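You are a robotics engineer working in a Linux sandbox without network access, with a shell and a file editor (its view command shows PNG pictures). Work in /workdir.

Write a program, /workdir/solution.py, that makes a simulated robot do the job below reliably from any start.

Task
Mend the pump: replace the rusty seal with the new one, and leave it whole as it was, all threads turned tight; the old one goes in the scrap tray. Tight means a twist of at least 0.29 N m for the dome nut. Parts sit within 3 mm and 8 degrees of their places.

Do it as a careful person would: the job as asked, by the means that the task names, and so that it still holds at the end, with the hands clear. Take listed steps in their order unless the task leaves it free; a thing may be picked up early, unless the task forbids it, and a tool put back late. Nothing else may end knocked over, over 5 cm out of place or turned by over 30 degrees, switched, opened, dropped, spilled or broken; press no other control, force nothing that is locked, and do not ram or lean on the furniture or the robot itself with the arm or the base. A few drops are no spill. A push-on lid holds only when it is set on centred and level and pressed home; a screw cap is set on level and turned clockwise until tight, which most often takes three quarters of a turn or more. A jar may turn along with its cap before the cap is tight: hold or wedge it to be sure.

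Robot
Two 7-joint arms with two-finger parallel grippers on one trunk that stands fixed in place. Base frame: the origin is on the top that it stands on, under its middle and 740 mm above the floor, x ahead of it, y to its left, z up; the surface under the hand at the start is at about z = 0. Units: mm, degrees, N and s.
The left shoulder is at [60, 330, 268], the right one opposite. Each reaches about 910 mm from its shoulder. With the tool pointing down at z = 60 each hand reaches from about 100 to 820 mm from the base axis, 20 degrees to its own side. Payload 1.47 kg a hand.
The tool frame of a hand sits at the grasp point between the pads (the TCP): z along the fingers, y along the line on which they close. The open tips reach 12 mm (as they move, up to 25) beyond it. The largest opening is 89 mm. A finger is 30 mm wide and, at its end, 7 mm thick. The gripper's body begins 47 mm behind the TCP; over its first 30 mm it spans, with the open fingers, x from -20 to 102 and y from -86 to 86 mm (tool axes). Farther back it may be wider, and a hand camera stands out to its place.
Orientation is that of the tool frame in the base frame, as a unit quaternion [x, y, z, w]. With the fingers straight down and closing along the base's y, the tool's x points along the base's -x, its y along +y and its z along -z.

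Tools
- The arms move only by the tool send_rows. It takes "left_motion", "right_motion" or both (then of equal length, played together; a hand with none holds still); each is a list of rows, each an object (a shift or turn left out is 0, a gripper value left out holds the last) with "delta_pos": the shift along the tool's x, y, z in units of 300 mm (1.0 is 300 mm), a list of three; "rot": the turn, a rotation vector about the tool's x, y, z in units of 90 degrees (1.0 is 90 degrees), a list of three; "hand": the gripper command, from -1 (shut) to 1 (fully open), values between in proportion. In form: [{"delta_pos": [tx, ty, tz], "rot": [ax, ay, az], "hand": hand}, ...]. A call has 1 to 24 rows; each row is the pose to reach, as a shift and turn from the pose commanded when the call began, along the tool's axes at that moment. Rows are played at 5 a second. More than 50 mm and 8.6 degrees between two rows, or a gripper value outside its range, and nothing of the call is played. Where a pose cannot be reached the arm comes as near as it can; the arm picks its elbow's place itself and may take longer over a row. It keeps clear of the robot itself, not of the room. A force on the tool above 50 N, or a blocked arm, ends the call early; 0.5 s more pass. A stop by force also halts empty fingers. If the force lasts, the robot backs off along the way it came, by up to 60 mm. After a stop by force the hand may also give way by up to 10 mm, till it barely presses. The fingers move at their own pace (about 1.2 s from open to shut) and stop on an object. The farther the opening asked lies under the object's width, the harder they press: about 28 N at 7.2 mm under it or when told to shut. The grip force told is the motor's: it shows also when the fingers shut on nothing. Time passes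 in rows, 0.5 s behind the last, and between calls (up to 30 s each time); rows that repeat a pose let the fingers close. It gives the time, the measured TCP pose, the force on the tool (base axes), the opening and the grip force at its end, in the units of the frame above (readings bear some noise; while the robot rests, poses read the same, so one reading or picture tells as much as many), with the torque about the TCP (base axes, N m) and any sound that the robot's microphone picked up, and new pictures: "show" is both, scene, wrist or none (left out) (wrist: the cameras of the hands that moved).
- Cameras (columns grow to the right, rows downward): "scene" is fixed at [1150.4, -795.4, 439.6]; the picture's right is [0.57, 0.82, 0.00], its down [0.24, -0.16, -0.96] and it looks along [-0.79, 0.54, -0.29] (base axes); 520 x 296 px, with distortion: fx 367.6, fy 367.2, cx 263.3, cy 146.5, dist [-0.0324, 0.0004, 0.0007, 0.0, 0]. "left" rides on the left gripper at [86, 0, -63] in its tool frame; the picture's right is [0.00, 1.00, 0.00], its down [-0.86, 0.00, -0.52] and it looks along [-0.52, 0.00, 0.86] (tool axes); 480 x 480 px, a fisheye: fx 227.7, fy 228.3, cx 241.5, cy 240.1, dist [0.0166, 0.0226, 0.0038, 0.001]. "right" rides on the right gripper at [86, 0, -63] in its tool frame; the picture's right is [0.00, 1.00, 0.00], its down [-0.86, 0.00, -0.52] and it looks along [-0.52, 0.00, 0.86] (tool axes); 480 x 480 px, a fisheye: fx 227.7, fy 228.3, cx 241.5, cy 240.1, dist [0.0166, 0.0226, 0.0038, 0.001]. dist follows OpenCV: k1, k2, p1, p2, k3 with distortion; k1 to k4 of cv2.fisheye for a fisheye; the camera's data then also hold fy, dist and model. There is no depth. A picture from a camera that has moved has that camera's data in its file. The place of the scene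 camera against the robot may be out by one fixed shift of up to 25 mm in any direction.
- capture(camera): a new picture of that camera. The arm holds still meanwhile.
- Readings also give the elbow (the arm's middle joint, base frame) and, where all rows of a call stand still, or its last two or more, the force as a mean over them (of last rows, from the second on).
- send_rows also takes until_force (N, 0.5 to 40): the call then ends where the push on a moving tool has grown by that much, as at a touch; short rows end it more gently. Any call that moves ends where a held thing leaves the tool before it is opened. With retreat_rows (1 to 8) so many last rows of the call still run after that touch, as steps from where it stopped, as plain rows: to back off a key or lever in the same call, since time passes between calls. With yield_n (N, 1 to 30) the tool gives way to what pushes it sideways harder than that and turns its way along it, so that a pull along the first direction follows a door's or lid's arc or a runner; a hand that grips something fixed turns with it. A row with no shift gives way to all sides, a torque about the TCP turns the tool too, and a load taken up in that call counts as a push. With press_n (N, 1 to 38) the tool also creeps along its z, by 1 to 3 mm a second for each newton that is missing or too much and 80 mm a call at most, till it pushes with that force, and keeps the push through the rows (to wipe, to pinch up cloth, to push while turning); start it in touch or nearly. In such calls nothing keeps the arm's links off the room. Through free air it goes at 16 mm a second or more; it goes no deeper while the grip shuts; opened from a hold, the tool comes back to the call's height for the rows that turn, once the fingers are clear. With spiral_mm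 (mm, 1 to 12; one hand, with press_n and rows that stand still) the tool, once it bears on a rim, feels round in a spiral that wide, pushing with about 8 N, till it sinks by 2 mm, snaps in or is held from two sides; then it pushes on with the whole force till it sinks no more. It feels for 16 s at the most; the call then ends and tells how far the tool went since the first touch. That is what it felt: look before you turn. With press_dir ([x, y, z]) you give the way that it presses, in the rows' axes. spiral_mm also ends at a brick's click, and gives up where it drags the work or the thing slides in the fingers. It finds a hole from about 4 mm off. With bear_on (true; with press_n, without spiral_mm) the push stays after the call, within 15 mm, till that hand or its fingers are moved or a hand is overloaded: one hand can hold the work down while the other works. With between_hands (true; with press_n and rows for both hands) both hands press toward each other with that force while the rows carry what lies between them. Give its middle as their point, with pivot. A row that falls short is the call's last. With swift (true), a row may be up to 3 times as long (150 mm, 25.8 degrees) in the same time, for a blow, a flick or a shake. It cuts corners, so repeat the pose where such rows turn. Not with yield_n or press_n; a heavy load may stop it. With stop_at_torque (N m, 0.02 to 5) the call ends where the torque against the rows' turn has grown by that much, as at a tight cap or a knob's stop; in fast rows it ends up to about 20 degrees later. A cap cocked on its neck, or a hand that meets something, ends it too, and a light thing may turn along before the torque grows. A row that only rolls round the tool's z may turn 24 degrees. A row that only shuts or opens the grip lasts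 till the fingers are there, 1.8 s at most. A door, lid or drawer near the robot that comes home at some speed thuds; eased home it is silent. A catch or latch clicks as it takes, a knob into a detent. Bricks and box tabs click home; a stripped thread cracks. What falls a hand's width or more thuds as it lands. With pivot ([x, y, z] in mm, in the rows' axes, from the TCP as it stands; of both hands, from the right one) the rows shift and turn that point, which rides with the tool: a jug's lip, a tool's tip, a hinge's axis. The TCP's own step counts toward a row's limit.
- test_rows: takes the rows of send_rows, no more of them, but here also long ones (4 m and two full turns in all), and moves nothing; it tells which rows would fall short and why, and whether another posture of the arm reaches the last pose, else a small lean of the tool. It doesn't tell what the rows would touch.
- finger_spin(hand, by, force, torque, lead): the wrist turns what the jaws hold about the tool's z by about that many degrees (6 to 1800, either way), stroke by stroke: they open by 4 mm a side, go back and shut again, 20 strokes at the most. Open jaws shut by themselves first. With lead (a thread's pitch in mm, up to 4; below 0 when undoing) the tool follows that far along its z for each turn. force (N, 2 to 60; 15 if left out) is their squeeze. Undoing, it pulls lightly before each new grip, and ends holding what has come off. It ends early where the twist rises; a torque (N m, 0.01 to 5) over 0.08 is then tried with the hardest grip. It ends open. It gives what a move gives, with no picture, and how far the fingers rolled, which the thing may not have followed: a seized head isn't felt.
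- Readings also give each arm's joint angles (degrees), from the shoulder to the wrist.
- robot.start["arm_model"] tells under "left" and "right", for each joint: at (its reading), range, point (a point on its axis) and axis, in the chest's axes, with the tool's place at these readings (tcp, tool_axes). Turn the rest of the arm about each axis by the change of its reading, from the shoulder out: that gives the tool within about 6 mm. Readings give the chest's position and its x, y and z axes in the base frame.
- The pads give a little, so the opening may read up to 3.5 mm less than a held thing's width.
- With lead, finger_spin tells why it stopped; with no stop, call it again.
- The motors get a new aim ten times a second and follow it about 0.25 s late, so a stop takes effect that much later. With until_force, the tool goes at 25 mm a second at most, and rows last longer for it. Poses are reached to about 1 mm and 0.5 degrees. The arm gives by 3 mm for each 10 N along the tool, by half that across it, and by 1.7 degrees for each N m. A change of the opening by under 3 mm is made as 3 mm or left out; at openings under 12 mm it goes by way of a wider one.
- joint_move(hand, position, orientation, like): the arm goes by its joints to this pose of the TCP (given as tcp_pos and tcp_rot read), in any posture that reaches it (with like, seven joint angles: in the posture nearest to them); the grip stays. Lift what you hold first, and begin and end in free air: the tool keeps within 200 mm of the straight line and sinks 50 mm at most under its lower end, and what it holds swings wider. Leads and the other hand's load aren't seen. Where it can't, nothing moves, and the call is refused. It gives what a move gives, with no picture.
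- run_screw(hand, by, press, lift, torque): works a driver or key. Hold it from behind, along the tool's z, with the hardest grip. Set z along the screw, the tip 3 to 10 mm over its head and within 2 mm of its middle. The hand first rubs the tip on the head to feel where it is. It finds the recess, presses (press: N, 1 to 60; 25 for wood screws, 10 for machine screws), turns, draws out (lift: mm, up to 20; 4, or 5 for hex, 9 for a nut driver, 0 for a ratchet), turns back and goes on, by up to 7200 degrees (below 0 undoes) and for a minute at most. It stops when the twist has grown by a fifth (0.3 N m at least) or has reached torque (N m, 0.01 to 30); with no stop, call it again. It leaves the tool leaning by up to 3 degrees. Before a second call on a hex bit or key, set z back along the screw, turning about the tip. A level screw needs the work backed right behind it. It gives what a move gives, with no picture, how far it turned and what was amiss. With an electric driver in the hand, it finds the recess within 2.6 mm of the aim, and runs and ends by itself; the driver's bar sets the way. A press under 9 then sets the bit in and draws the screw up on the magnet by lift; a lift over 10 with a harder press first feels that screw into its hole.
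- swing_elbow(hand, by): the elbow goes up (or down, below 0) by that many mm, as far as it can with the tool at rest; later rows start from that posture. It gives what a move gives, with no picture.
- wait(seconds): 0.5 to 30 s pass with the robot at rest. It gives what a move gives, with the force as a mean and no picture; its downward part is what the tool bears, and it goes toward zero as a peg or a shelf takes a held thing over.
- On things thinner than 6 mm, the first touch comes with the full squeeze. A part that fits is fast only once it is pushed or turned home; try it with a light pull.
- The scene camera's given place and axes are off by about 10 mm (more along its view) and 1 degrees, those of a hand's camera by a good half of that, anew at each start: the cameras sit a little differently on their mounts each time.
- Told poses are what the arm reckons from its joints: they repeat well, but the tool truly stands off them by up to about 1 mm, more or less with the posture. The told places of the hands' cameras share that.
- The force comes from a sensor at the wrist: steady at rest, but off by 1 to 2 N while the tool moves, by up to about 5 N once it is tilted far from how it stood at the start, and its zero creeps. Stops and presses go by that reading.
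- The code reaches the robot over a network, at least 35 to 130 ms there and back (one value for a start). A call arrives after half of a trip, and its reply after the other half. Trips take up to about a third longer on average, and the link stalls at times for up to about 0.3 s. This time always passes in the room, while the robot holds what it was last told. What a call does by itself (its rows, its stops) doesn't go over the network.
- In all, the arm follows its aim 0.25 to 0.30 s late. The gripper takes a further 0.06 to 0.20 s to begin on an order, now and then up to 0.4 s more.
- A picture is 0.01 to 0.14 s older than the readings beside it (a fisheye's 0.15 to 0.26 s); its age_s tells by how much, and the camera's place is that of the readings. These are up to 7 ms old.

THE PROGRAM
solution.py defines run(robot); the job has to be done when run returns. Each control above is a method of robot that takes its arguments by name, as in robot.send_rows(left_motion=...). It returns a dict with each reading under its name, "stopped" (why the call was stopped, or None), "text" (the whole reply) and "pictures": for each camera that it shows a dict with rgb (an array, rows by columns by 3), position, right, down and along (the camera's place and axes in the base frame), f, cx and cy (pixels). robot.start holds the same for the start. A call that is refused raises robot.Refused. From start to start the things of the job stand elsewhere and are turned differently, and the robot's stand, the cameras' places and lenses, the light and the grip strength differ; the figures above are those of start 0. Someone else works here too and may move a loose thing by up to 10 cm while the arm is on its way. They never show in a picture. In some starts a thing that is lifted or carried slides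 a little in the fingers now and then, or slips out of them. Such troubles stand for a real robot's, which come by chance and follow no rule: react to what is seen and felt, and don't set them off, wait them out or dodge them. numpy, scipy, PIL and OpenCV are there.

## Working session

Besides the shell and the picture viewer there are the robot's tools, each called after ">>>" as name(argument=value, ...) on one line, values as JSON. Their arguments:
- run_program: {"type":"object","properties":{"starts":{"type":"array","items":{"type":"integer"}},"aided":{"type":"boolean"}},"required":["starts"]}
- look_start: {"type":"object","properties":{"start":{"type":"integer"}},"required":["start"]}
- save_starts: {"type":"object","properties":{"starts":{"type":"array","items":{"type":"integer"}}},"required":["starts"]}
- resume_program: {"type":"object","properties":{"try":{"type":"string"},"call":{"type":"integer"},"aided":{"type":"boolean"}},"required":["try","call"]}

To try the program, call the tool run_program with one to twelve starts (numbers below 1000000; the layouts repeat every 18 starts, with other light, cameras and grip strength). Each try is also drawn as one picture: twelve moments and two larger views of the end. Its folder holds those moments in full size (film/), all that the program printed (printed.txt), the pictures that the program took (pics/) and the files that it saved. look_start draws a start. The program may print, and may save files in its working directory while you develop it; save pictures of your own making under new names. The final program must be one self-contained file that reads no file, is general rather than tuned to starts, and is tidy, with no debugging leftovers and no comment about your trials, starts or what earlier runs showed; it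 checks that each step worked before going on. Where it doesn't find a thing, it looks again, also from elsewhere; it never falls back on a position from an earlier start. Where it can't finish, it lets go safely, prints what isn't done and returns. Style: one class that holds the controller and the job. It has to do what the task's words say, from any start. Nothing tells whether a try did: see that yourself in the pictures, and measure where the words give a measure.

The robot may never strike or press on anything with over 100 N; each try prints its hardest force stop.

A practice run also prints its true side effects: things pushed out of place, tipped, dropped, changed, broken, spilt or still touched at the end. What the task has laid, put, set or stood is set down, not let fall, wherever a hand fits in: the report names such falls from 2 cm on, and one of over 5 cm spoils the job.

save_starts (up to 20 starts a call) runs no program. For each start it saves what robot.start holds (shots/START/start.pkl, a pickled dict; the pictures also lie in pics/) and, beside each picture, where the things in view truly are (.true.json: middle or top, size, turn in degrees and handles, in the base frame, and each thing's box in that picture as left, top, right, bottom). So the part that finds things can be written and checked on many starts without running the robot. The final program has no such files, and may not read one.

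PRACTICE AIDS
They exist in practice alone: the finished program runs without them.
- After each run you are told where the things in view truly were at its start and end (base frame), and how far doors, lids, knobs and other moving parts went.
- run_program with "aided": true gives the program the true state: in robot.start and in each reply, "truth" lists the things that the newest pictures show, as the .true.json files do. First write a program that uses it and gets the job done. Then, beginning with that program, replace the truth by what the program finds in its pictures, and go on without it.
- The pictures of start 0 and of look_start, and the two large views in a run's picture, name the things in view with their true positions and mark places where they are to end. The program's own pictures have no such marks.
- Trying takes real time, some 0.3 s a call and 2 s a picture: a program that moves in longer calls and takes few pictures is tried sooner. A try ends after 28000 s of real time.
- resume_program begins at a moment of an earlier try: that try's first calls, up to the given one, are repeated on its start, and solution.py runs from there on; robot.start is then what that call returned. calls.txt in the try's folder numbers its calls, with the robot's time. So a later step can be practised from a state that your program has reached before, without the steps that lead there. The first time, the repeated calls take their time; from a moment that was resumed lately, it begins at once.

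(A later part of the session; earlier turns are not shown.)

>>> resume_program(try="018_start7", call=83, aided=true)

```text
start 7: the program ran to its end; ended at 978 s after 777 calls; force stops 0; side effects: none; picture: runs/025_start7/film.png
truly, at the start (base frame, mm): new seal middle [276.0, -90.0, 15.0], turned -29.0 degrees; impeller middle [389.0, -247.0, 133.0], turned 135.0 degrees; dome nut middle [389.0, -247.0, 152.0], turned 135.0 degrees; rusty seal middle [389.0, -247.0, 115.0], turned 135.0 degrees; scrap tray top [537.0, -481.0, 4.0], turned 135.0 degrees; leaflet middle [434.0, -691.0, 133.0], turned 142.0 degrees; scrap tray middle [537.0, -481.0, 14.0], turned 135.0 degrees; coolant pump middle [389.0, -247.0, 76.0], turned 135.0 degrees; spares board middle [188.0, -63.0, 6.0], turned 146.0 degrees
truly, at the end (base frame, mm): new seal middle [276.0, -90.0, 15.0], turned -29.0 degrees; impeller middle [389.0, -248.0, 133.0], turned 135.0 degrees; dome nut middle [769.0, -505.0, 10.0], turned -34.0 degrees; rusty seal middle [389.0, -248.0, 115.0], turned 135.0 degrees; scrap tray top [526.0, -469.0, 4.0], turned 134.0 degrees; spanner rest middle [601.0, -328.0, 11.0], turned 124.0 degrees; scrap tray middle [526.0, -469.0, 14.0], turned 134.0 degrees; pump spanner middle [601.0, -328.0, 25.0], turned 124.0 degrees; leaflet middle [434.0, -691.0, 133.0], turned 142.0 degrees
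 0.31] 18.9
Setback: the dome nut will not come loose
126 t470 proud dome nut 8.9 0.0
151 t506 axis [ 389.4 -247.4]
159 t513 wring 1 [-0.01, 0.01, -0.0, -0.0, -0.0, -0.0, -0.0, -0.0] 16.8
160 t523 set_down dome nut [ 760. -478.] 218 0.0
177 t553 STEP take dome nut
183 t564 locate dome nut right [ 761.  -477.5   11. ] [0. 0. 1.] 2.7 ([761.0, -477.0, 10.0], 99.0, 0)
207 t603 DROP dome nut [ 409.1 -265.1  198.3]
   ! 208 heard: thud
209 t605 STEP take_off dome nut
239 t663 locate dome nut right [ 652.5 -444.    10. ] [0. 0. 1.] 3.7 ([652.0, -444.0, 10.0], -123.0, 0)
239 t663 reach dome nut [ 643.8 -448.9   10. ] 209 0.0
249 t681 w 19.6 [ 643.3 -448.7   26.3]
249 t681 set_down dome nut [ 760. -478.] 118 0.0
264 t706 locate dome nut right [ 763.5 -487.5   10. ] [0. 0. 1.] 3.1 ([764.0, -487.0, 10.0], 145.0, 0)
264 t706 STEP take dome nut
270 t719 locate dome nut right [ 764.  -487.5   10. ] [0. 0. 1.] 2.8 ([764.0, -487.0, 10.0], 145.0, 0)
292 t756 DROP dome nut [ 439.4 -301.   199.8]
   ! 293 heard: thud
294 t757 STEP take dome nut
319 t810 locate dome nut right [ 563. -333.    8.] [-0.5  0.8 -0.3] 5.1 ([563.0, -333.0, 9.0], -1.0, 111)
319 t810 reach dome nut [ 555.3 -339.4    8. ] 40 0.0
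329 t836 w 22.8 [ 555.5 -339.5   25.9]
329 t836 set_down dome nut [ 760. -478.] 268 0.0
346 t877 locate dome nut right [ 759. -488.    8.] [ 1.  -0.2  0. ] 3.1 ([759.0, -487.0, 9.0], -92.0, 90)
346 t877 reach dome nut [ 763.9 -488.9    8. ] 170 0.0
353 t889 w 19.6 [ 764.  -488.8   25.9]
353 t889 set_down dome nut [ 778. -508.] 166 64.0
   ! 358 the right forearm leant on something, up to 26 N
   ! 359 the right forearm leant on something, up to 30 N
Setback: found nothing to set the dome nut on
359 t900 set_down dome nut [ 778. -508.] 166 64.0
   ! 360 the right forearm leant on something, up to 29 N
   ! 365 the right forearm leant on something, up to 43 N
378 t934 locate dome nut right [ 764.5 -502.    -1. ] [0. 0. 1.] 3.0 ([769.0, -505.0, 10.0], -34.0, 0)
Setback: the arm does not reach the dome nut
386 t947 locate dome nut right [ 768.5 -505.5    9. ] [0. 0. 1.] 3.3 ([769.0, -505.0, 10.0], -34.0, 0)
Setback: the arm does not reach the dome nut
394 t960 locate dome nut right [ 766.5 -503.5    4. ] [0. 0. 1.] 3.3 ([769.0, -505.0, 10.0], -34.0, 0)
Setback: the arm does not reach the dome nut
402 t974 locate dome nut right [ 766.5 -504.     5. ] [0. 0. 1.] 3.7 ([769.0, -505.0, 10.0], -34.0, 0)
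Setback: the arm does not reach the dome nut
elbow min -325 t 977.6 calls 403 cpu 34
```

```bash
cd /workdir; head -22 runs/025_start7/printed.txt | cut -c1-150; awk '/^353 /,/^392 /' runs/025_start7/trace.txt | sed 's/send_r //' | cut -c1-170; awk '/^319 /,/^331 /' runs/025_start7/trace.txt | cut -c1-120 | uniq -c | tail -30; ls runs/025_start7/film
```

```text
0 t304 axis [ 388.9 -247.8] yaw 44.6 ([389.0, -247.0, 76.0], 135.0, 0) seal [280. -92.] tray [ 531.5 -476.5]
0 t304 STEP take dome nut
6 t317 locate dome nut right [378. -21.  10.] [0. 0. 1.] 4.3 ([378.0, -20.0, 10.0], -6.0, 0)
26 t352 DROP dome nut [ 389.  -247.1  199.6]
28 t354 STEP take_off dome nut
37 t366 proud dome nut 8.7 0.0
61 t400 axis [ 389.1 -247.5]
69 t408 wring 1 [0.03, 0.24, 0.37, 0.38, 0.34, 0.34, 0.32, 0.31] 18.9
80 t420 wring 1 [-0.0, 0.18, 0.38, 0.38, 0.35, 0.29, 0.32, 0.32] 18.9
91 t431 wring 1 [0.02, 0.18, 0.41, 0.38, 0.35, 0.35, 0.32, 0.31] 18.9
102 t443 wring 1 [0.02, 0.23, 0.4, 0.41, 0.36, 0.33, 0.31, 0.31] 18.9
113 t455 wring 1 [0.02, 0.15, 0.4, 0.39, 0.37, 0.34, 0.31, 0.31] 18.9
Setback: the dome nut will not come loose
126 t470 proud dome nut 8.9 0.0
151 t506 axis [ 389.4 -247.4]
159 t513 wring 1 [-0.01, 0.01, -0.0, -0.0, -0.0, -0.0, -0.0, -0.0] 16.8
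160 t523 set_down dome nut [ 760. -478.] 218 0.0
177 t553 STEP take dome nut
183 t564 locate dome nut right [ 761.  -477.5   11. ] [0. 0. 1.] 2.7 ([761.0, -477.0, 10.0], 99.0, 0)
207 t603 DROP dome nut [ 409.1 -265.1  198.3]
   ! 208 heard: thud
209 t605 STEP take_off dome nut
353 889.0 r [764.0, -488.8, 25.9] y170 F [-0.3, -0.5, 0.1] Tz -0.01 w 19.6 e-27 l0 
# w 19.6 [ 764.  -488.8   25.9]
#  test right hand would fall short: row 2 (row 2: the arm is stretched; short by 39.0 mm and 32.0 degrees; another posture of t
#  test right hand would fall short: row 2 (row 2: the arm is stretched; short by 20.0 mm and 14.0 degrees; another posture of t
#  test right hand would fall short: row 1, 2, 3, 4 (row 1: the arm is stretched; short by 18.0 mm and 20.0 degrees; no clear po
#  test right hand would fall short: row 1, 2, 3, 4 (row 1: the arm is stretched; short by 24.0 mm and 29.0 degrees; no clear po
#  test every row is in reach
# set_down dome nut [ 778. -508.] 166 64.0
354 891.4 r [764.2, -488.3, 80.4] y170 F [-0.5, -0.3, -0.2] Tz 0.0 w 19.6 e-29 l0 
355 892.4 r [755.9, -501.9, 80.6] y166 F [-0.7, -0.1, -0.3] Tz 0.0 w 19.6 e-33 l0 
356 894.9 r [755.7, -502.3, 80.1] y166 F [-1.4, -1.4, -0.7] Tz 0.21 w 19.1 e-85 l64 
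357 896.3 r [756.2, -502.3, 52.2] y166 F [-0.8, -1.2, -0.8] Tz 0.18 w 19.1 e-85 l64 
358 898.6 r [756.5, -503.1, 26.7] y166 F [-0.8, -0.8, -0.1] Tz 0.15 w 19.1 e-81 l64 U the right forearm leant on something, up to 26 N
359 900.4 r [759.8, -505.5, 27.1] y166 F [-1.0, -1.4, -0.8] Tz 0.2 w 19.1 e-79 l65  the right forearm leant on something, up to 30 N
#  test right hand would fall short: row 2 (row 2: the arm is stretched; short by 35.0 mm and 28.0 degrees; another posture of t
#  test right hand would fall short: row 2 (row 2: the arm is stretched; short by 20.0 mm and 13.0 degrees; another posture of t
#  test right hand would fall short: row 2, 3, 4 (row 2: the arm is stretched; short by 42.0 mm and 47.0 degrees; no clear postu
#  test right hand would fall short: row 2, 3, 4 (row 2: the arm is stretched; short by 43.0 mm and 53.0 degrees; no clear postu
#  test every row is in reach
# set_down dome nut [ 778. -508.] 166 64.0
360 903.2 r [756.8, -503.1, 86.3] y166 F [-0.8, -1.4, -1.2] Tz 0.19 w 19.1 e-88 l63  the right forearm leant on something, up to 29 N
361 906.7 r [753.7, -500.1, 76.1] y166 F [0.1, 0.2, -0.1] Tz -0.01 w 19.1 e-33 l-1 
362 907.5 r [753.3, -499.0, 69.5] y166 F [-0.4, -0.1, -0.2] Tz 0.0 w 19.1 e-32 l-1 
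363 909.8 r [752.5, -499.2, 70.6] y166 F [-0.6, -1.1, -1.1] Tz 0.15 w 19.1 e-100 l63 
364 911.2 r [752.9, -499.6, 42.0] y166 F [-0.9, -1.2, -0.4] Tz 0.16 w 19.1 e-96 l63 
365 913.6 r [757.4, -502.3, 24.8] y166 F [-1.0, -1.1, -1.2] Tz 0.16 w 19.1 e-90 l64 U the right forearm leant on something, up to 43 N
366 914.9 r [757.5, -502.6, 24.7] y166 F [-1.4, -0.9, 0.6] Tz 0.15 w 19.1 e-91 l64 U
367 916.5 r [757.6, -502.6, 25.6] y166 F [-1.0, -1.5, -0.6] Tz 0.21 w 19.1 e-91 l64 
368 917.8 r [757.6, -502.6, 25.6] y166 F [-0.9, -1.2, -0.6] Tz 0.17 w 33.1 e-91 l64 
369 919.5 r [757.1, -501.9, 61.3] y166 F [-0.9, -1.3, -0.9] Tz 0.17 w 33.1 e-95 l64 
370 921.1 r [757.9, -502.7, 130.8] y166 F [-0.5, -1.4, -0.7] Tz 0.19 w 33.1 e-102 l64 
371 923.8 r [758.5, -503.5, 130.7] y166 F [-0.7, -0.4, 0.0] Tz 0.0 w 33.1 e-37 l1 
372 924.7 r [758.9, -502.2, 80.3] y166 F [0.3, -0.7, 0.5] Tz -0.01 w 33.1 e-28 l1 
#  test right hand would fall short: row 1, 2, 3, 4 (row 1: the arm is stretched; short by 4.0 mm and 3.0 degrees; no clear post
#  test right hand would fall short: row 1, 2, 3, 4 (row 1: the arm is stretched; short by 5.0 mm and 8.0 degrees; no clear post
#  test right hand would fall short: row 1, 2, 3, 4 (row 1: the arm is stretched; short by 6.0 mm and 6.0 degrees; no clear post
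#  test right hand would fall short: row 1, 2, 3, 4 (row 1: the arm is stretched; short by 5.0 mm and 7.0 degrees; no clear post
#  test right hand would fall short: row 1, 2, 3, 4 (row 1: the arm is stretched; short by 5.0 mm and 4.0 degrees; no clear post
#  test right hand would fall short: row 1, 2, 3, 4 (row 1: the arm is stretched; short by 4.0 mm and 4.0 degrees; no clear post
#  test right hand would fall short: row 1, 2, 3, 4 (row 1: the arm is stretched; short by 6.0 mm and 2.0 degrees; no clear post
#  test right hand would fall short: row 1, 2, 3, 4 (row 1: the arm is stretched; short by 5.0 mm and 12.0 degrees; no clear pos
#  test right hand would fall short: row 1, 2, 3, 4 (row 1: the arm is stretched; short by 6.0 mm and 2.0 degrees; no clear post
#  test right hand would fall short: row 1, 2, 3, 4 (row 1: the arm is stretched; short by 5.0 mm and 7.0 degrees; no clear post
#  test right hand would fall short: row 1, 2, 3, 4 (row 1: the arm is stretched; short by 6.0 mm and 0.0 degrees; no clear post
#  test right hand would fall short: row 1, 2, 3, 4 (row 1: the arm is stretched; short by 6.0 mm and 2.0 degrees; no clear post
#  test right hand would fall short: row 1, 2, 3, 4 (row 1: the arm is stretched; short by 5.0 mm and 3.0 degrees; no clear post
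#  test right hand would fall short: row 1, 2, 3, 4 (row 1: the arm is stretched; short by 5.0 mm and 4.0 degrees; no clear post
#  test right hand would fall short: row 1, 2, 3, 4 (row 1: the arm is stretched; short by 5.0 mm and 5.0 degrees; no clear post
#  test right hand would fall short: row 1, 2, 3, 4 (row 1: the arm is stretched; short by 5.0 mm and 6.0 degrees; no clear post
#  test right hand would fall short: row 1, 2, 3, 4 (row 1: the arm is stretched; short by 4.0 mm and 4.0 degrees; no clear post
#  test right hand would fall short: row 1, 2, 3, 4 (row 1: the arm is stretched; short by 5.0 mm and 7.0 degrees; no clear post
#  test right hand would fall short: row 1, 2, 3, 4 (row 1: the arm is stretched; short by 5.0 mm and 8.0 degrees; no clear post
#  test right hand would fall short: row 1, 2, 3, 4 (row 1: the arm is stretched; short by 4.0 mm and 7.0 degrees; no clear post
#  test right hand would fall short: row 1, 2, 3, 4 (row 1: the arm is stretched; short by 6.0 mm and 11.0 degrees; no clear pos
#  test right hand would fall short: row 1, 2, 3, 4 (row 1: the arm is stretched; short by 5.0 mm and 6.0 degrees; no clear post
#  test right hand would fall short: row 1, 2, 3, 4 (row 1: the arm is stretched; short by 6.0 mm and 8.0 degrees; no clear post
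#  test right hand would fall short: row 1, 2, 3, 4 (row 1: the arm is stretched; short by 7.0 mm and 7.0 degrees; no clear post
#  test right hand would fall short: row 1, 2, 3, 4 (row 1: the arm is stretched; short by 5.0 mm and 6.0 degrees; no clear post
#  test right hand would fall short: row 1, 2, 3, 4 (row 1: the arm is stretched; short by 8.0 mm and 6.0 degrees; no clear post
#  test right hand would fall short: row 1, 2, 3, 4 (row 1: the arm is stretched; short by 5.0 mm and 8.0 degrees; no clear post
#  test right hand would fall short: row 1, 2, 3, 4 (row 1: the arm is stretched; short by 8.0 mm and 4.0 degrees; no clear post
#  test right hand would fall short: row 1, 2, 3, 4 (row 1: the arm is stretched; short by 5.0 mm and 12.0 degrees; no clear pos
#  test right hand would fall short: row 1, 2, 3, 4 (row 1: the arm is stretched; short by 8.0 mm and 2.0 degrees; no clear post
#  test right hand would fall short: row 1, 2, 3, 4 (row 1: the arm is stretched; short by 3.0 mm and 3.0 degrees; no clear post
#  test right hand would fall short: row 1, 2, 3, 4 (row 1: the arm is stretched; short by 8.0 mm and 0.0 degrees; no clear post
#  test right hand would fall short: row 1, 2, 3, 4 (row 1: the arm is stretched; short by 8.0 mm and 2.0 degrees; no clear post
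#  test right hand would fall short: row 1, 2, 3, 4 (row 1: the arm is stretched; short by 8.0 mm and 4.0 degrees; no clear post
#  test right hand would fall short: row 1, 2, 3, 4 (row 1: the arm is stretched; short by 8.0 mm and 6.0 degrees; no clear post
#  test right hand would fall short: row 1, 2, 3, 4 (row 1: the arm is stretched; short by 8.0 mm and 8.0 degrees; no clear post
#  test right hand would fall short: row 1, 2, 3, 4 (row 1: the arm is stretched; short by 5.0 mm and 3.0 degrees; no clear post
#  test right hand would fall short: row 1, 2, 3, 4 (row 1: the arm is stretched; short by 8.0 mm and 12.0 degrees; no clear pos
#  test right hand would fall short: row 1, 2, 3, 4 (row 1: the arm is stretched; short by 8.0 mm and 7.0 degrees; no clear post
#  test right hand would fall short: row 1, 2, 3, 4 (row 1: the arm is stretched; short by 5.0 mm and 6.0 degrees; no clear post
#  test right hand would fall short: row 1, 2, 3, 4 (row 1: the arm is stretched; short by 8.0 mm and 11.0 degrees; no clear pos
#  test right hand would fall short: row 1, 2, 3, 4 (row 1: the arm is stretched; short by 8.0 mm and 6.0 degrees; no clear post
#  test right hand would fall short: row 1, 2, 3, 4 (row 1: the arm is stretched; short by 6.0 mm and 7.0 degrees; no clear post
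#  test right hand would fall short: row 1, 2, 3, 4 (row 1: the arm is stretched; short by 6.0 mm and 12.0 degrees; no clear pos
#  test right hand would fall short: row 1, 2, 3, 4 (row 1: the arm is stretched; short by 9.0 mm and 4.0 degrees; no clear post
#  test right hand would fall short: row 1, 2, 3, 4 (row 1: the arm is stretched; short by 6.0 mm and 11.0 degrees; no clear pos
#  test right hand would fall short: row 1, 2, 3, 4 (row 1: the arm is stretched; short by 5.0 mm and 12.0 degrees; no clear pos
#  test right hand would fall short: row 1, 2, 3, 4 (row 1: the arm is stretched; short by 10.0 mm and 3.0 degrees; no clear pos
#  test right hand would fall short: row 1, 2, 3, 4 (row 1: the arm is stretched; short by 6.0 mm and 12.0 degrees; no clear pos
#  test right hand would fall short: row 1, 2, 3, 4 (row 1: the arm is stretched; short by 4.0 mm and 6.0 degrees; no clear post
#  test right hand would fall short: row 1, 2, 3, 4 (row 1: the arm is stretched; short by 8.0 mm and 0.0 degrees; no clear post
#  test right hand would fall short: row 1, 2, 3, 4 (row 1: the arm is stretched; short by 5.0 mm and 11.0 degrees; no clear pos
#  test right hand would fall short: row 1, 2, 3, 4 (row 1: the arm is stretched; short by 9.0 mm and 2.0 degrees; no clear post
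#  test right hand would fall short: row 1, 2, 3, 4 (row 1: the arm is stretched; short by 3.0 mm and 3.0 degrees; no clear post
#  test right hand would fall short: row 1, 2, 3, 4 (row 1: the arm is stretched; short by 9.0 mm and 4.0 degrees; no clear post
#  test right hand would fall short: row 1, 2, 3, 4 (row 1: the arm is stretched; short by 9.0 mm and 6.0 degrees; no clear post
#  test right hand would fall short: row 1, 2, 3, 4 (row 1: the arm is stretched; short by 8.0 mm and 7.0 degrees; no clear post
#  test right hand would fall short: row 1, 2, 3, 4 (row 1: the arm is stretched; short by 6.0 mm and 6.0 degrees; no clear post
#  test right hand would fall short: row 1, 2, 3, 4 (row 1: the arm is stretched; short by 8.0 mm and 11.0 degrees; no clear pos
#  test right hand would fall short: row 1, 2, 3, 4 (row 1: the arm is stretched; short by 6.0 mm and 7.0 degrees; no clear post
#  test right hand would fall short: row 1, 2, 3, 4 (row 1: the arm is stretched; short by 6.0 mm and 11.0 degrees; no clear pos
#  test right hand would fall short: row 1, 2, 3, 4 (row 1: the arm is stretched; short by 11.0 mm and 9.0 degrees; no clear pos
#  test right hand would fall short: row 1, 2, 3, 4 (row 1: the arm is stretched; short by 5.0 mm and 11.0 degrees; no clear pos
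#  test right hand would fall short: row 1, 2, 3, 4 (row 1: the arm is stretched; short by 5.0 mm and 8.0 degrees; no clear post
#  test right hand would fall short: row 1, 2, 3, 4 (row 1: the arm is stretched; short by 11.0 mm and 10.0 degrees; no clear po
#  test right hand would fall short: row 1, 2, 3, 4 (row 1: the arm is stretched; short by 8.0 mm and 8.0 degrees; no clear post
#  test right hand would fall short: row 1, 2, 3, 4 (row 1: the arm is stretched; short by 8.0 mm and 8.0 degrees; no clear post
#  test right hand would fall short: row 1, 2, 3, 4 (row 1: the arm is stretched; short by 7.0 mm and 7.0 degrees; no clear post
#  test right hand would fall short: row 1, 2, 3, 4 (row 1: the arm is stretched; short by 8.0 mm and 10.0 degrees; no clear pos
#  test right hand would fall short: row 1, 2, 3, 4 (row 1: the arm is stretched; short by 5.0 mm and 8.0 degrees; no clear post
#  test right hand would fall short: row 1, 2, 3, 4 (row 1: the arm is stretched; short by 11.0 mm and 7.0 degrees; no clear pos
#  test right hand would fall short: row 1, 2, 3, 4 (row 1: the arm is stretched; short by 4.0 mm and 4.0 degrees; no clear post
#  test right hand would fall short: row 1, 2, 3, 4 (row 1: the arm is stretched; short by 12.0 mm and 0.0 degrees; no clear pos
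#  test right hand would fall short: row 1, 2, 3 (row 1: the arm is stretched; short by 5.0 mm and 8.0 degrees; no clear posture
#  test right hand would fall short: row 1, 2, 3, 4 (row 1: the arm is stretched; short by 12.0 mm and 2.0 degrees; no clear pos
#  test right hand would fall short: row 1, 2, 3, 4 (row 1: the arm is stretched; short by 6.0 mm and 11.0 degrees; no clear pos
#  test right hand would fall short: row 1, 2, 3 (row 1: the arm is stretched; short by 4.0 mm and 8.0 degrees; no clear posture
#  test right hand would fall short: row 1, 2, 3, 4 (row 1: the arm is stretched; short by 8.0 mm and 11.0 degrees; no clear pos
#  test right hand would fall short: row 1, 2, 3, 4 (row 1: the arm is stretched; short by 5.0 mm and 8.0 degrees; no clear post
#  test right hand would fall short: row 1, 2, 3, 4 (row 1: the arm is stretched; short by 11.0 mm and 5.0 degrees; no clear pos
#  test right hand would fall short: row 1, 2, 3, 4 (row 1: the arm is stretched; short by 12.0 mm and 2.0 degrees; no clear pos
#  test right hand would fall short: row 1, 2, 3, 4 (row 1: the arm is stretched; short by 9.0 mm and 12.0 degrees; no clear pos
#  test right hand would fall short: row 1, 2, 3, 4 (row 1: the arm is stretched; short by 12.0 mm and 5.0 degrees; no clear pos
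< truncated lines 140-208 >
...0 degrees; another posture of
#  test right hand would fall short: row 1, 2, 3, 4 (row 1: the arm is stretched; short by 13.0 mm and 29.0 degrees; no clear po
#  test right hand would fall short: row 1, 2, 3, 4 (row 1: the arm is stretched; short by 15.0 mm and 12.0 degrees; no clear po
#  test right hand would fall short: row 1, 2, 3, 4 (row 1: the arm is stretched; short by 12.0 mm and 31.0 degrees; no clear po
#  test right hand would fall short: row 1, 2, 3, 4 (row 1: the arm is stretched; short by 9.0 mm and 28.0 degrees; no clear pos
#  test right hand would fall short: row 1, 2, 3 (row 1: the arm is stretched; short by 12.0 mm and 7.0 degrees; another posture
#  test right hand would fall short: row 1, 2, 3 (row 1: the arm is stretched; short by 12.0 mm and 2.0 degrees; another posture
#  test right hand would fall short: row 2, 3 (row 2: the arm is stretched; short by 13.0 mm and 3.0 degrees; another posture of
#  test right hand would fall short: row 1, 2, 3 (row 1: the arm is stretched; short by 12.0 mm and 8.0 degrees; another posture
#  test right hand would fall short: row 1, 2, 3 (row 1: the arm is stretched; short by 10.0 mm and 9.0 degrees; another posture
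#  test right hand would fall short: row 1, 2, 3, 4 (row 1: the arm is stretched; short by 14.0 mm and 7.0 degrees; no clear pos
#  test right hand would fall short: row 1, 2, 3, 4 (row 1: the arm is stretched; short by 8.0 mm and 1.0 degrees; no clear post
#  test right hand would fall short: row 1, 2, 3, 4 (row 1: the arm is stretched; short by 14.0 mm and 3.0 degrees; no clear pos
#  test right hand would fall short: row 1, 2, 3, 4 (row 1: the arm is stretched; short by 14.0 mm and 8.0 degrees; no clear pos
#  test right hand would fall short: row 1, 2, 3, 4 (row 1: the arm is stretched; short by 14.0 mm and 12.0 degrees; no clear po
#  test right hand would fall short: row 1, 2, 3, 4 (row 1: the arm is stretched; short by 15.0 mm and 7.0 degrees; no clear pos
#  test right hand would fall short: row 1, 2, 3, 4 (row 1: the arm is stretched; short by 15.0 mm and 2.0 degrees; no clear pos
#  test right hand would fall short: row 1, 2, 3, 4 (row 1: the arm is stretched; short by 15.0 mm and 3.0 degrees; no clear pos
#  test right hand would fall short: row 1, 2, 3, 4 (row 1: the arm is stretched; short by 15.0 mm and 8.0 degrees; no clear pos
#  test right hand would fall short: row 1, 2, 3, 4 (row 1: the arm is stretched; short by 14.0 mm and 12.0 degrees; no clear po
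#  test right hand would fall short: row 1, 2, 3, 4 (row 1: the arm is stretched; short by 16.0 mm and 8.0 degrees; no clear pos
#  test right hand would fall short: row 1, 2, 3, 4 (row 1: the arm is stretched; short by 16.0 mm and 12.0 degrees; no clear po
#  test right hand would fall short: row 1, 2, 3, 4 (row 1: the arm is stretched; short by 16.0 mm and 3.0 degrees; no clear pos
#  test right hand would fall short: row 1, 2, 3, 4 (row 1: the arm is stretched; short by 16.0 mm and 7.0 degrees; no clear pos
#  test right hand would fall short: row 1, 2, 3, 4 (row 1: the arm is stretched; short by 16.0 mm and 2.0 degrees; no clear pos
381 943.8 r [761.2, -501.4, 79.7] y146 F [-0.5, -0.5, -0.2] Tz 0.0 w 88.8 e-37 l-0 
382 944.7 r [761.2, -501.5, 79.6] y146 F [-0.6, -0.4, -0.2] Tz 0.0 w 88.8 e-37 l-0 
384 946.3 r [761.6, -501.9, 79.6] y161 F [-0.7, -0.4, 0.1] Tz 0.0 w 88.8 e-37 l0 
385 947.4 r [761.6, -501.8, 79.9] y161 F [-0.7, -0.3, 0.0] Tz 0.0 w 88.8 e-37 l0 
# locate dome nut right [ 768.5 -505.5    9. ] [0. 0. 1.] 3.3 ([769.0, -505.0, 10.0], -34.0, 0)
# reach dome nut [ 768.5 -505.5   10. ] 176 0.0
387 950.4 r [761.6, -501.9, 79.8] y161 F [-0.5, -0.4, 0.0] Tz 0.0 w 41.6 e-37 l0 
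388 951.2 r [761.6, -501.9, 79.9] y161 F [-0.5, -0.2, 0.0] Tz -0.01 w 41.6 e-37 l0 
#  test right hand would fall short: row 1, 2, 3, 4 (row 1: the arm is stretched; short by 8.0 mm and 12.0 degrees; no clear pos
#  test right hand would fall short: row 1, 2, 3, 4 (row 1: the arm is stretched; short by 6.0 mm and 10.0 degrees; no clear pos
#  test right hand would fall short: row 1, 2, 3, 4 (row 1: the arm is stretched; short by 8.0 mm and 9.0 degrees; no clear post
#  test right hand would fall short: row 1, 2, 3, 4 (row 1: the arm is stretched; short by 6.0 mm and 13.0 degrees; no clear pos
#  test right hand would fall short: row 1, 2, 3, 4 (row 1: the arm is stretched; short by 8.0 mm and 6.0 degrees; no clear post
#  test right hand would fall short: row 1, 2, 3, 4 (row 1: the arm is stretched; short by 8.0 mm and 19.0 degrees; no clear pos
#  test right hand would fall short: row 1, 2, 3, 4 (row 1: the arm is stretched; short by 10.0 mm and 6.0 degrees; no clear pos
#  test right hand would fall short: row 1, 2, 3, 4 (row 1: the arm is stretched; short by 8.0 mm and 23.0 degrees; no clear pos
#  test right hand would fall short: row 1, 2, 3, 4 (row 1: the arm is stretched; short by 8.0 mm and 24.0 degrees; no clear pos
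#  test right hand would fall short: row 1, 2, 3, 4 (row 1: the arm is stretched; short by 9.0 mm and 15.0 degrees; no clear pos
#  test right hand would fall short: row 1, 2, 3, 4 (row 1: the arm is stretched; short by 8.0 mm and 14.0 degrees; no clear pos
#  test right hand would fall short: row 1, 2, 3, 4 (row 1: the arm is stretched; short by 6.0 mm and 12.0 degrees; no clear pos
#  test right hand would fall short: row 1, 2, 3, 4 (row 1: the arm is stretched; short by 6.0 mm and 14.0 degrees; no clear pos
#  test right hand would fall short: row 1, 2, 3, 4 (row 1: the arm is stretched; short by 6.0 mm and 17.0 degrees; no clear pos
#  test right hand would fall short: row 1, 2, 3, 4 (row 1: the arm is stretched; short by 6.0 mm and 20.0 degrees; no clear pos
#  test right hand would fall short: row 1, 2, 3, 4 (row 1: the arm is stretched; short by 8.0 mm and 26.0 degrees; no clear pos
#  test right hand would fall short: row 1, 2, 3, 4 (row 1: the arm is stretched; short by 8.0 mm and 12.0 degrees; no clear pos
#  test right hand would fall short: row 1, 2, 3, 4 (row 1: the arm is stretched; short by 8.0 mm and 14.0 degrees; no clear pos
#  test right hand would fall short: row 1, 2, 3, 4 (row 1: the arm is stretched; short by 10.0 mm and 12.0 degrees; no clear po
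#  test right hand would fall short: row 1, 2, 3, 4 (row 1: the arm is stretched; short by 5.0 mm and 7.0 degrees; no clear post
#  test right hand would fall short: row 1, 2, 3, 4 (row 1: the arm is stretched; short by 11.0 mm and 9.0 degrees; no clear pos
#  test right hand would fall short: row 1, 2, 3, 4 (row 1: the arm is stretched; short by 8.0 mm and 19.0 degrees; no clear pos
#  test right hand would fall short: row 1, 2, 3, 4 (row 1: the arm is stretched; short by 12.0 mm and 6.0 degrees; no clear pos
#  test right hand would fall short: row 1, 2, 3, 4 (row 1: the arm is stretched; short by 7.0 mm and 17.0 degrees; no clear pos
#  test right hand would fall short: row 1, 2, 3 (row 1: the arm is stretched; short by 7.0 mm and 20.0 degrees; another posture
#  test right hand would fall short: row 1, 2, 3, 4 (row 1: the arm is stretched; short by 9.0 mm and 12.0 degrees; no clear pos
#  test right hand would fall short: row 1, 2, 3, 4 (row 1: the arm is stretched; short by 10.0 mm and 14.0 degrees; no clear po
#  test right hand would fall short: row 1, 2, 3, 4 (row 1: the arm is stretched; short by 12.0 mm and 21.0 degrees; no clear po
#  test right hand would fall short: row 1, 2, 3, 4 (row 1: the arm is stretched; short by 13.0 mm and 15.0 degrees; no clear po
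#  test right hand would fall short: row 1, 2, 3, 4 (row 1: the arm is stretched; short by 10.0 mm and 17.0 degrees; no clear po
#  test right hand would fall short: row 1, 2, 3, 4 (row 1: the arm is stretched; short by 11.0 mm and 21.0 degrees; no clear po
#  test right hand would fall short: row 1, 2, 3, 4 (row 1: the arm is stretched; short by 12.0 mm and 9.0 degrees; no clear pos
#  test right hand would fall short: row 1, 2, 3, 4 (row 1: the arm is stretched; short by 9.0 mm and 19.0 degrees; no clear pos
#  test right hand would fall short: row 1, 2, 3, 4 (row 1: the arm is stretched; short by 8.0 mm and 19.0 degrees; no clear pos
#  test right hand would fall short: row 1, 2, 3, 4 (row 1: the arm is stretched; short by 14.0 mm and 7.0 degrees; no clear pos
#  test right hand would fall short: row 1, 2, 3, 4 (row 1: the arm is stretched; short by 8.0 mm and 19.0 degrees; no clear pos
#  test right hand would fall short: row 1, 2, 3, 4 (row 1: the arm is stretched; short by 9.0 mm and 23.0 degrees; no clear pos
#  test right hand would fall short: row 1, 2, 3, 4 (row 1: the arm is stretched; short by 8.0 mm and 23.0 degrees; no clear pos
#  test right hand would fall short: row 1, 2, 3 (row 1: the arm is stretched; short by 8.0 mm and 24.0 degrees; another posture
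#  test right hand would fall short: row 1, 2, 3, 4 (row 1: the arm is stretched; short by 9.0 mm and 28.0 degrees; no clear pos
#  test right hand would fall short: row 1, 2, 3 (row 1: the arm is stretched; short by 6.0 mm and 23.0 degrees; another posture
#  test right hand would fall short: row 1, 2, 3, 4 (row 1: the arm is stretched; short by 9.0 mm and 11.0 degrees; no clear pos
#  test right hand would fall short: row 1, 2, 3, 4 (row 1: the arm is stretched; short by 12.0 mm and 21.0 degrees; no clear po
#  test right hand would fall short: row 1, 2, 3, 4 (row 1: the arm is stretched; short by 7.0 mm and 12.0 degrees; no clear pos
#  test right hand would fall short: row 1, 2, 3, 4 (row 1: the arm is stretched; short by 11.0 mm and 26.0 degrees; no clear po
#  test right hand would fall short: row 1, 2, 3, 4 (row 1: the arm is stretched; short by 12.0 mm and 16.0 degrees; no clear po
#  test right hand would fall short: row 1, 2, 3, 4 (row 1: the arm is stretched; short by 10.0 mm and 26.0 degrees; no clear po
#  test right hand would fall short: row 1, 2, 3, 4 (row 1: the arm is stretched; short by 12.0 mm and 12.0 degrees; no clear po
#  test right hand would fall short: row 1, 2, 3, 4 (row 1: the arm is stretched; short by 9.0 mm and 28.0 degrees; no clear pos
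#  test right hand would fall short: row 1, 2, 3 (row 1: the arm is stretched; short by 6.0 mm and 19.0 degrees; another posture
#  test right hand would fall short: row 1, 2, 3, 4 (row 1: the arm is stretched; short by 14.0 mm and 9.0 degrees; no clear pos
#  test right hand would fall short: row 1, 2, 3, 4 (row 1: the arm is stretched; short by 12.0 mm and 14.0 degrees; no clear po
#  test right hand would fall short: row 1, 2, 3, 4 (row 1: the arm is stretched; short by 13.0 mm and 21.0 degrees; no clear po
#  test right hand would fall short: row 1, 2, 3, 4 (row 1: the arm is stretched; short by 13.0 mm and 24.0 degrees; no clear po
#  test right hand would fall short: row 1, 2, 3, 4 (row 1: the arm is stretched; short by 12.0 mm and 26.0 degrees; no clear po
#  test right hand would fall short: row 1, 2, 3, 4 (row 1: the arm is stretched; short by 11.0 mm and 17.0 degrees; no clear po
#  test right hand would fall short: row 1, 2, 3, 4 (row 1: the arm is stretched; short by 8.0 mm and 16.0 degrees; no clear pos
#  test right hand would fall short: row 1, 2, 3, 4 (row 1: the arm is stretched; short by 9.0 mm and 24.0 degrees; no clear pos
#  test right hand would fall short: row 1, 2, 3 (row 1: the arm is stretched; short by 6.0 mm and 19.0 degrees; another posture
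#  test right hand would fall short: row 1, 2, 3, 4 (row 1: the arm is stretched; short by 9.0 mm and 19.0 degrees; no clear pos
#  test right hand would fall short: row 1, 2, 3, 4 (row 1: the arm is stretched; short by 7.0 mm and 17.0 degrees; no clear pos
#  test right hand would fall short: row 1, 2, 3 (row 1: the arm is stretched; short by 8.0 mm and 20.0 degrees; another posture
#  test right hand would fall short: row 1, 2, 3, 4 (row 1: the arm is stretched; short by 11.0 mm and 19.0 degrees; no clear po
#  test right hand would fall short: row 1, 2, 3, 4 (row 1: the arm is stretched; short by 15.0 mm and 7.0 degrees; no clear pos
#  test right hand would fall short: row 1, 2, 3, 4 (row 1: the arm is stretched; short by 10.0 mm and 2.0 degrees; no clear pos
#  test right hand would fall short: row 1, 2, 3, 4 (row 1: the arm is stretched; short by 10.0 mm and 2.0 degrees; no clear pos
#  test right hand would fall short: row 1, 2, 3, 4 (row 1: the arm is stretched; short by 10.0 mm and 6.0 degrees; no clear pos
#  test right hand would fall short: row 1, 2, 3, 4 (row 1: the arm is stretched; short by 10.0 mm and 9.0 degrees; no clear pos
#  test right hand would fall short: row 1, 2, 3, 4 (row 1: the arm is stretched; short by 8.0 mm and 9.0 degrees; no clear post
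#  test right hand would fall short: row 1, 2, 3, 4 (row 1: the arm is stretched; short by 12.0 mm and 2.0 degrees; no clear pos
#  test right hand would fall short: row 1, 2, 3, 4 (row 1: the arm is stretched; short by 12.0 mm and 2.0 degrees; no clear pos
#  test right hand would fall short: row 1, 2, 3, 4 (row 1: the arm is stretched; short by 12.0 mm and 6.0 degrees; no clear pos
#  test right hand would fall short: row 1, 2, 3, 4 (row 1: the arm is stretched; short by 11.0 mm and 9.0 degrees; no clear pos
#  test right hand would fall short: row 1, 2, 3, 4 (row 1: the arm is stretched; short by 10.0 mm and 12.0 degrees; no clear po
#  test right hand would fall short: row 1, 2, 3, 4 (row 1: the arm is stretched; short by 14.0 mm and 2.0 degrees; no clear pos
#  test right hand would fall short: row 1, 2, 3, 4 (row 1: the arm is stretched; short by 12.0 mm and 2.0 degrees; no clear pos
#  test right hand would fall short: row 1, 2, 3, 4 (row 1: the arm is stretched; short by 14.0 mm and 7.0 degrees; no clear pos
#  test right hand would fall short: row 1, 2, 3, 4 (row 1: the arm is stretched; short by 12.0 mm and 9.0 degrees; no clear pos
#  test right hand would fall short: row 1, 2, 3, 4 (row 1: the arm is stretched; short by 13.0 mm and 15.0 degrees; no clear po
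#  test right hand would fall short: row 1, 2, 3, 4 (row 1: the arm is stretched; short by 12.0 mm and 12.0 degrees; no clear po
#  test right hand would fall short: row 1, 2, 3, 4 (row 1: the arm is stretched; short by 14.0 mm and 9.0 degrees; no clear pos
#  test right hand would fall short: row 1, 2, 3, 4 (row 1: the arm is stretched; short by 15.0 mm and 2.0 degrees; no clear pos
#  test right hand would fall short: row 1, 2, 3, 4 (row 1: the arm is stretched; short by 15.0 mm and 7.0 degrees; no clear pos
#  test right hand would fall short: row 1, 2, 3, 4 (row 1: the arm is stretched; short by 14.0 mm and 2.0 degrees; no clear pos
389 956.8 r [761.7, -502.0, 80.3] y141 F [-0.4, -0.4, 0.0] Tz 0.0 w 88.8 e-37 l0 
390 957.8 r [761.6, -502.0, 80.2] y141 F [-0.7, -0.4, -0.4] Tz 0.0 w 88.8 e-37 l0 
392 959.0 r [761.3, -502.2, 79.5] y148 F [-0.3, -0.2, 0.4] Tz -0.01 w 88.8 e-37 l0 
00_303s.png
01_338s.png
02_378s.png
03_419s.png
04_466s.png
05_523s.png
06_581s.png
07_645s.png
08_718s.png
09_798s.png
10_891s.png
11_978s.png
```

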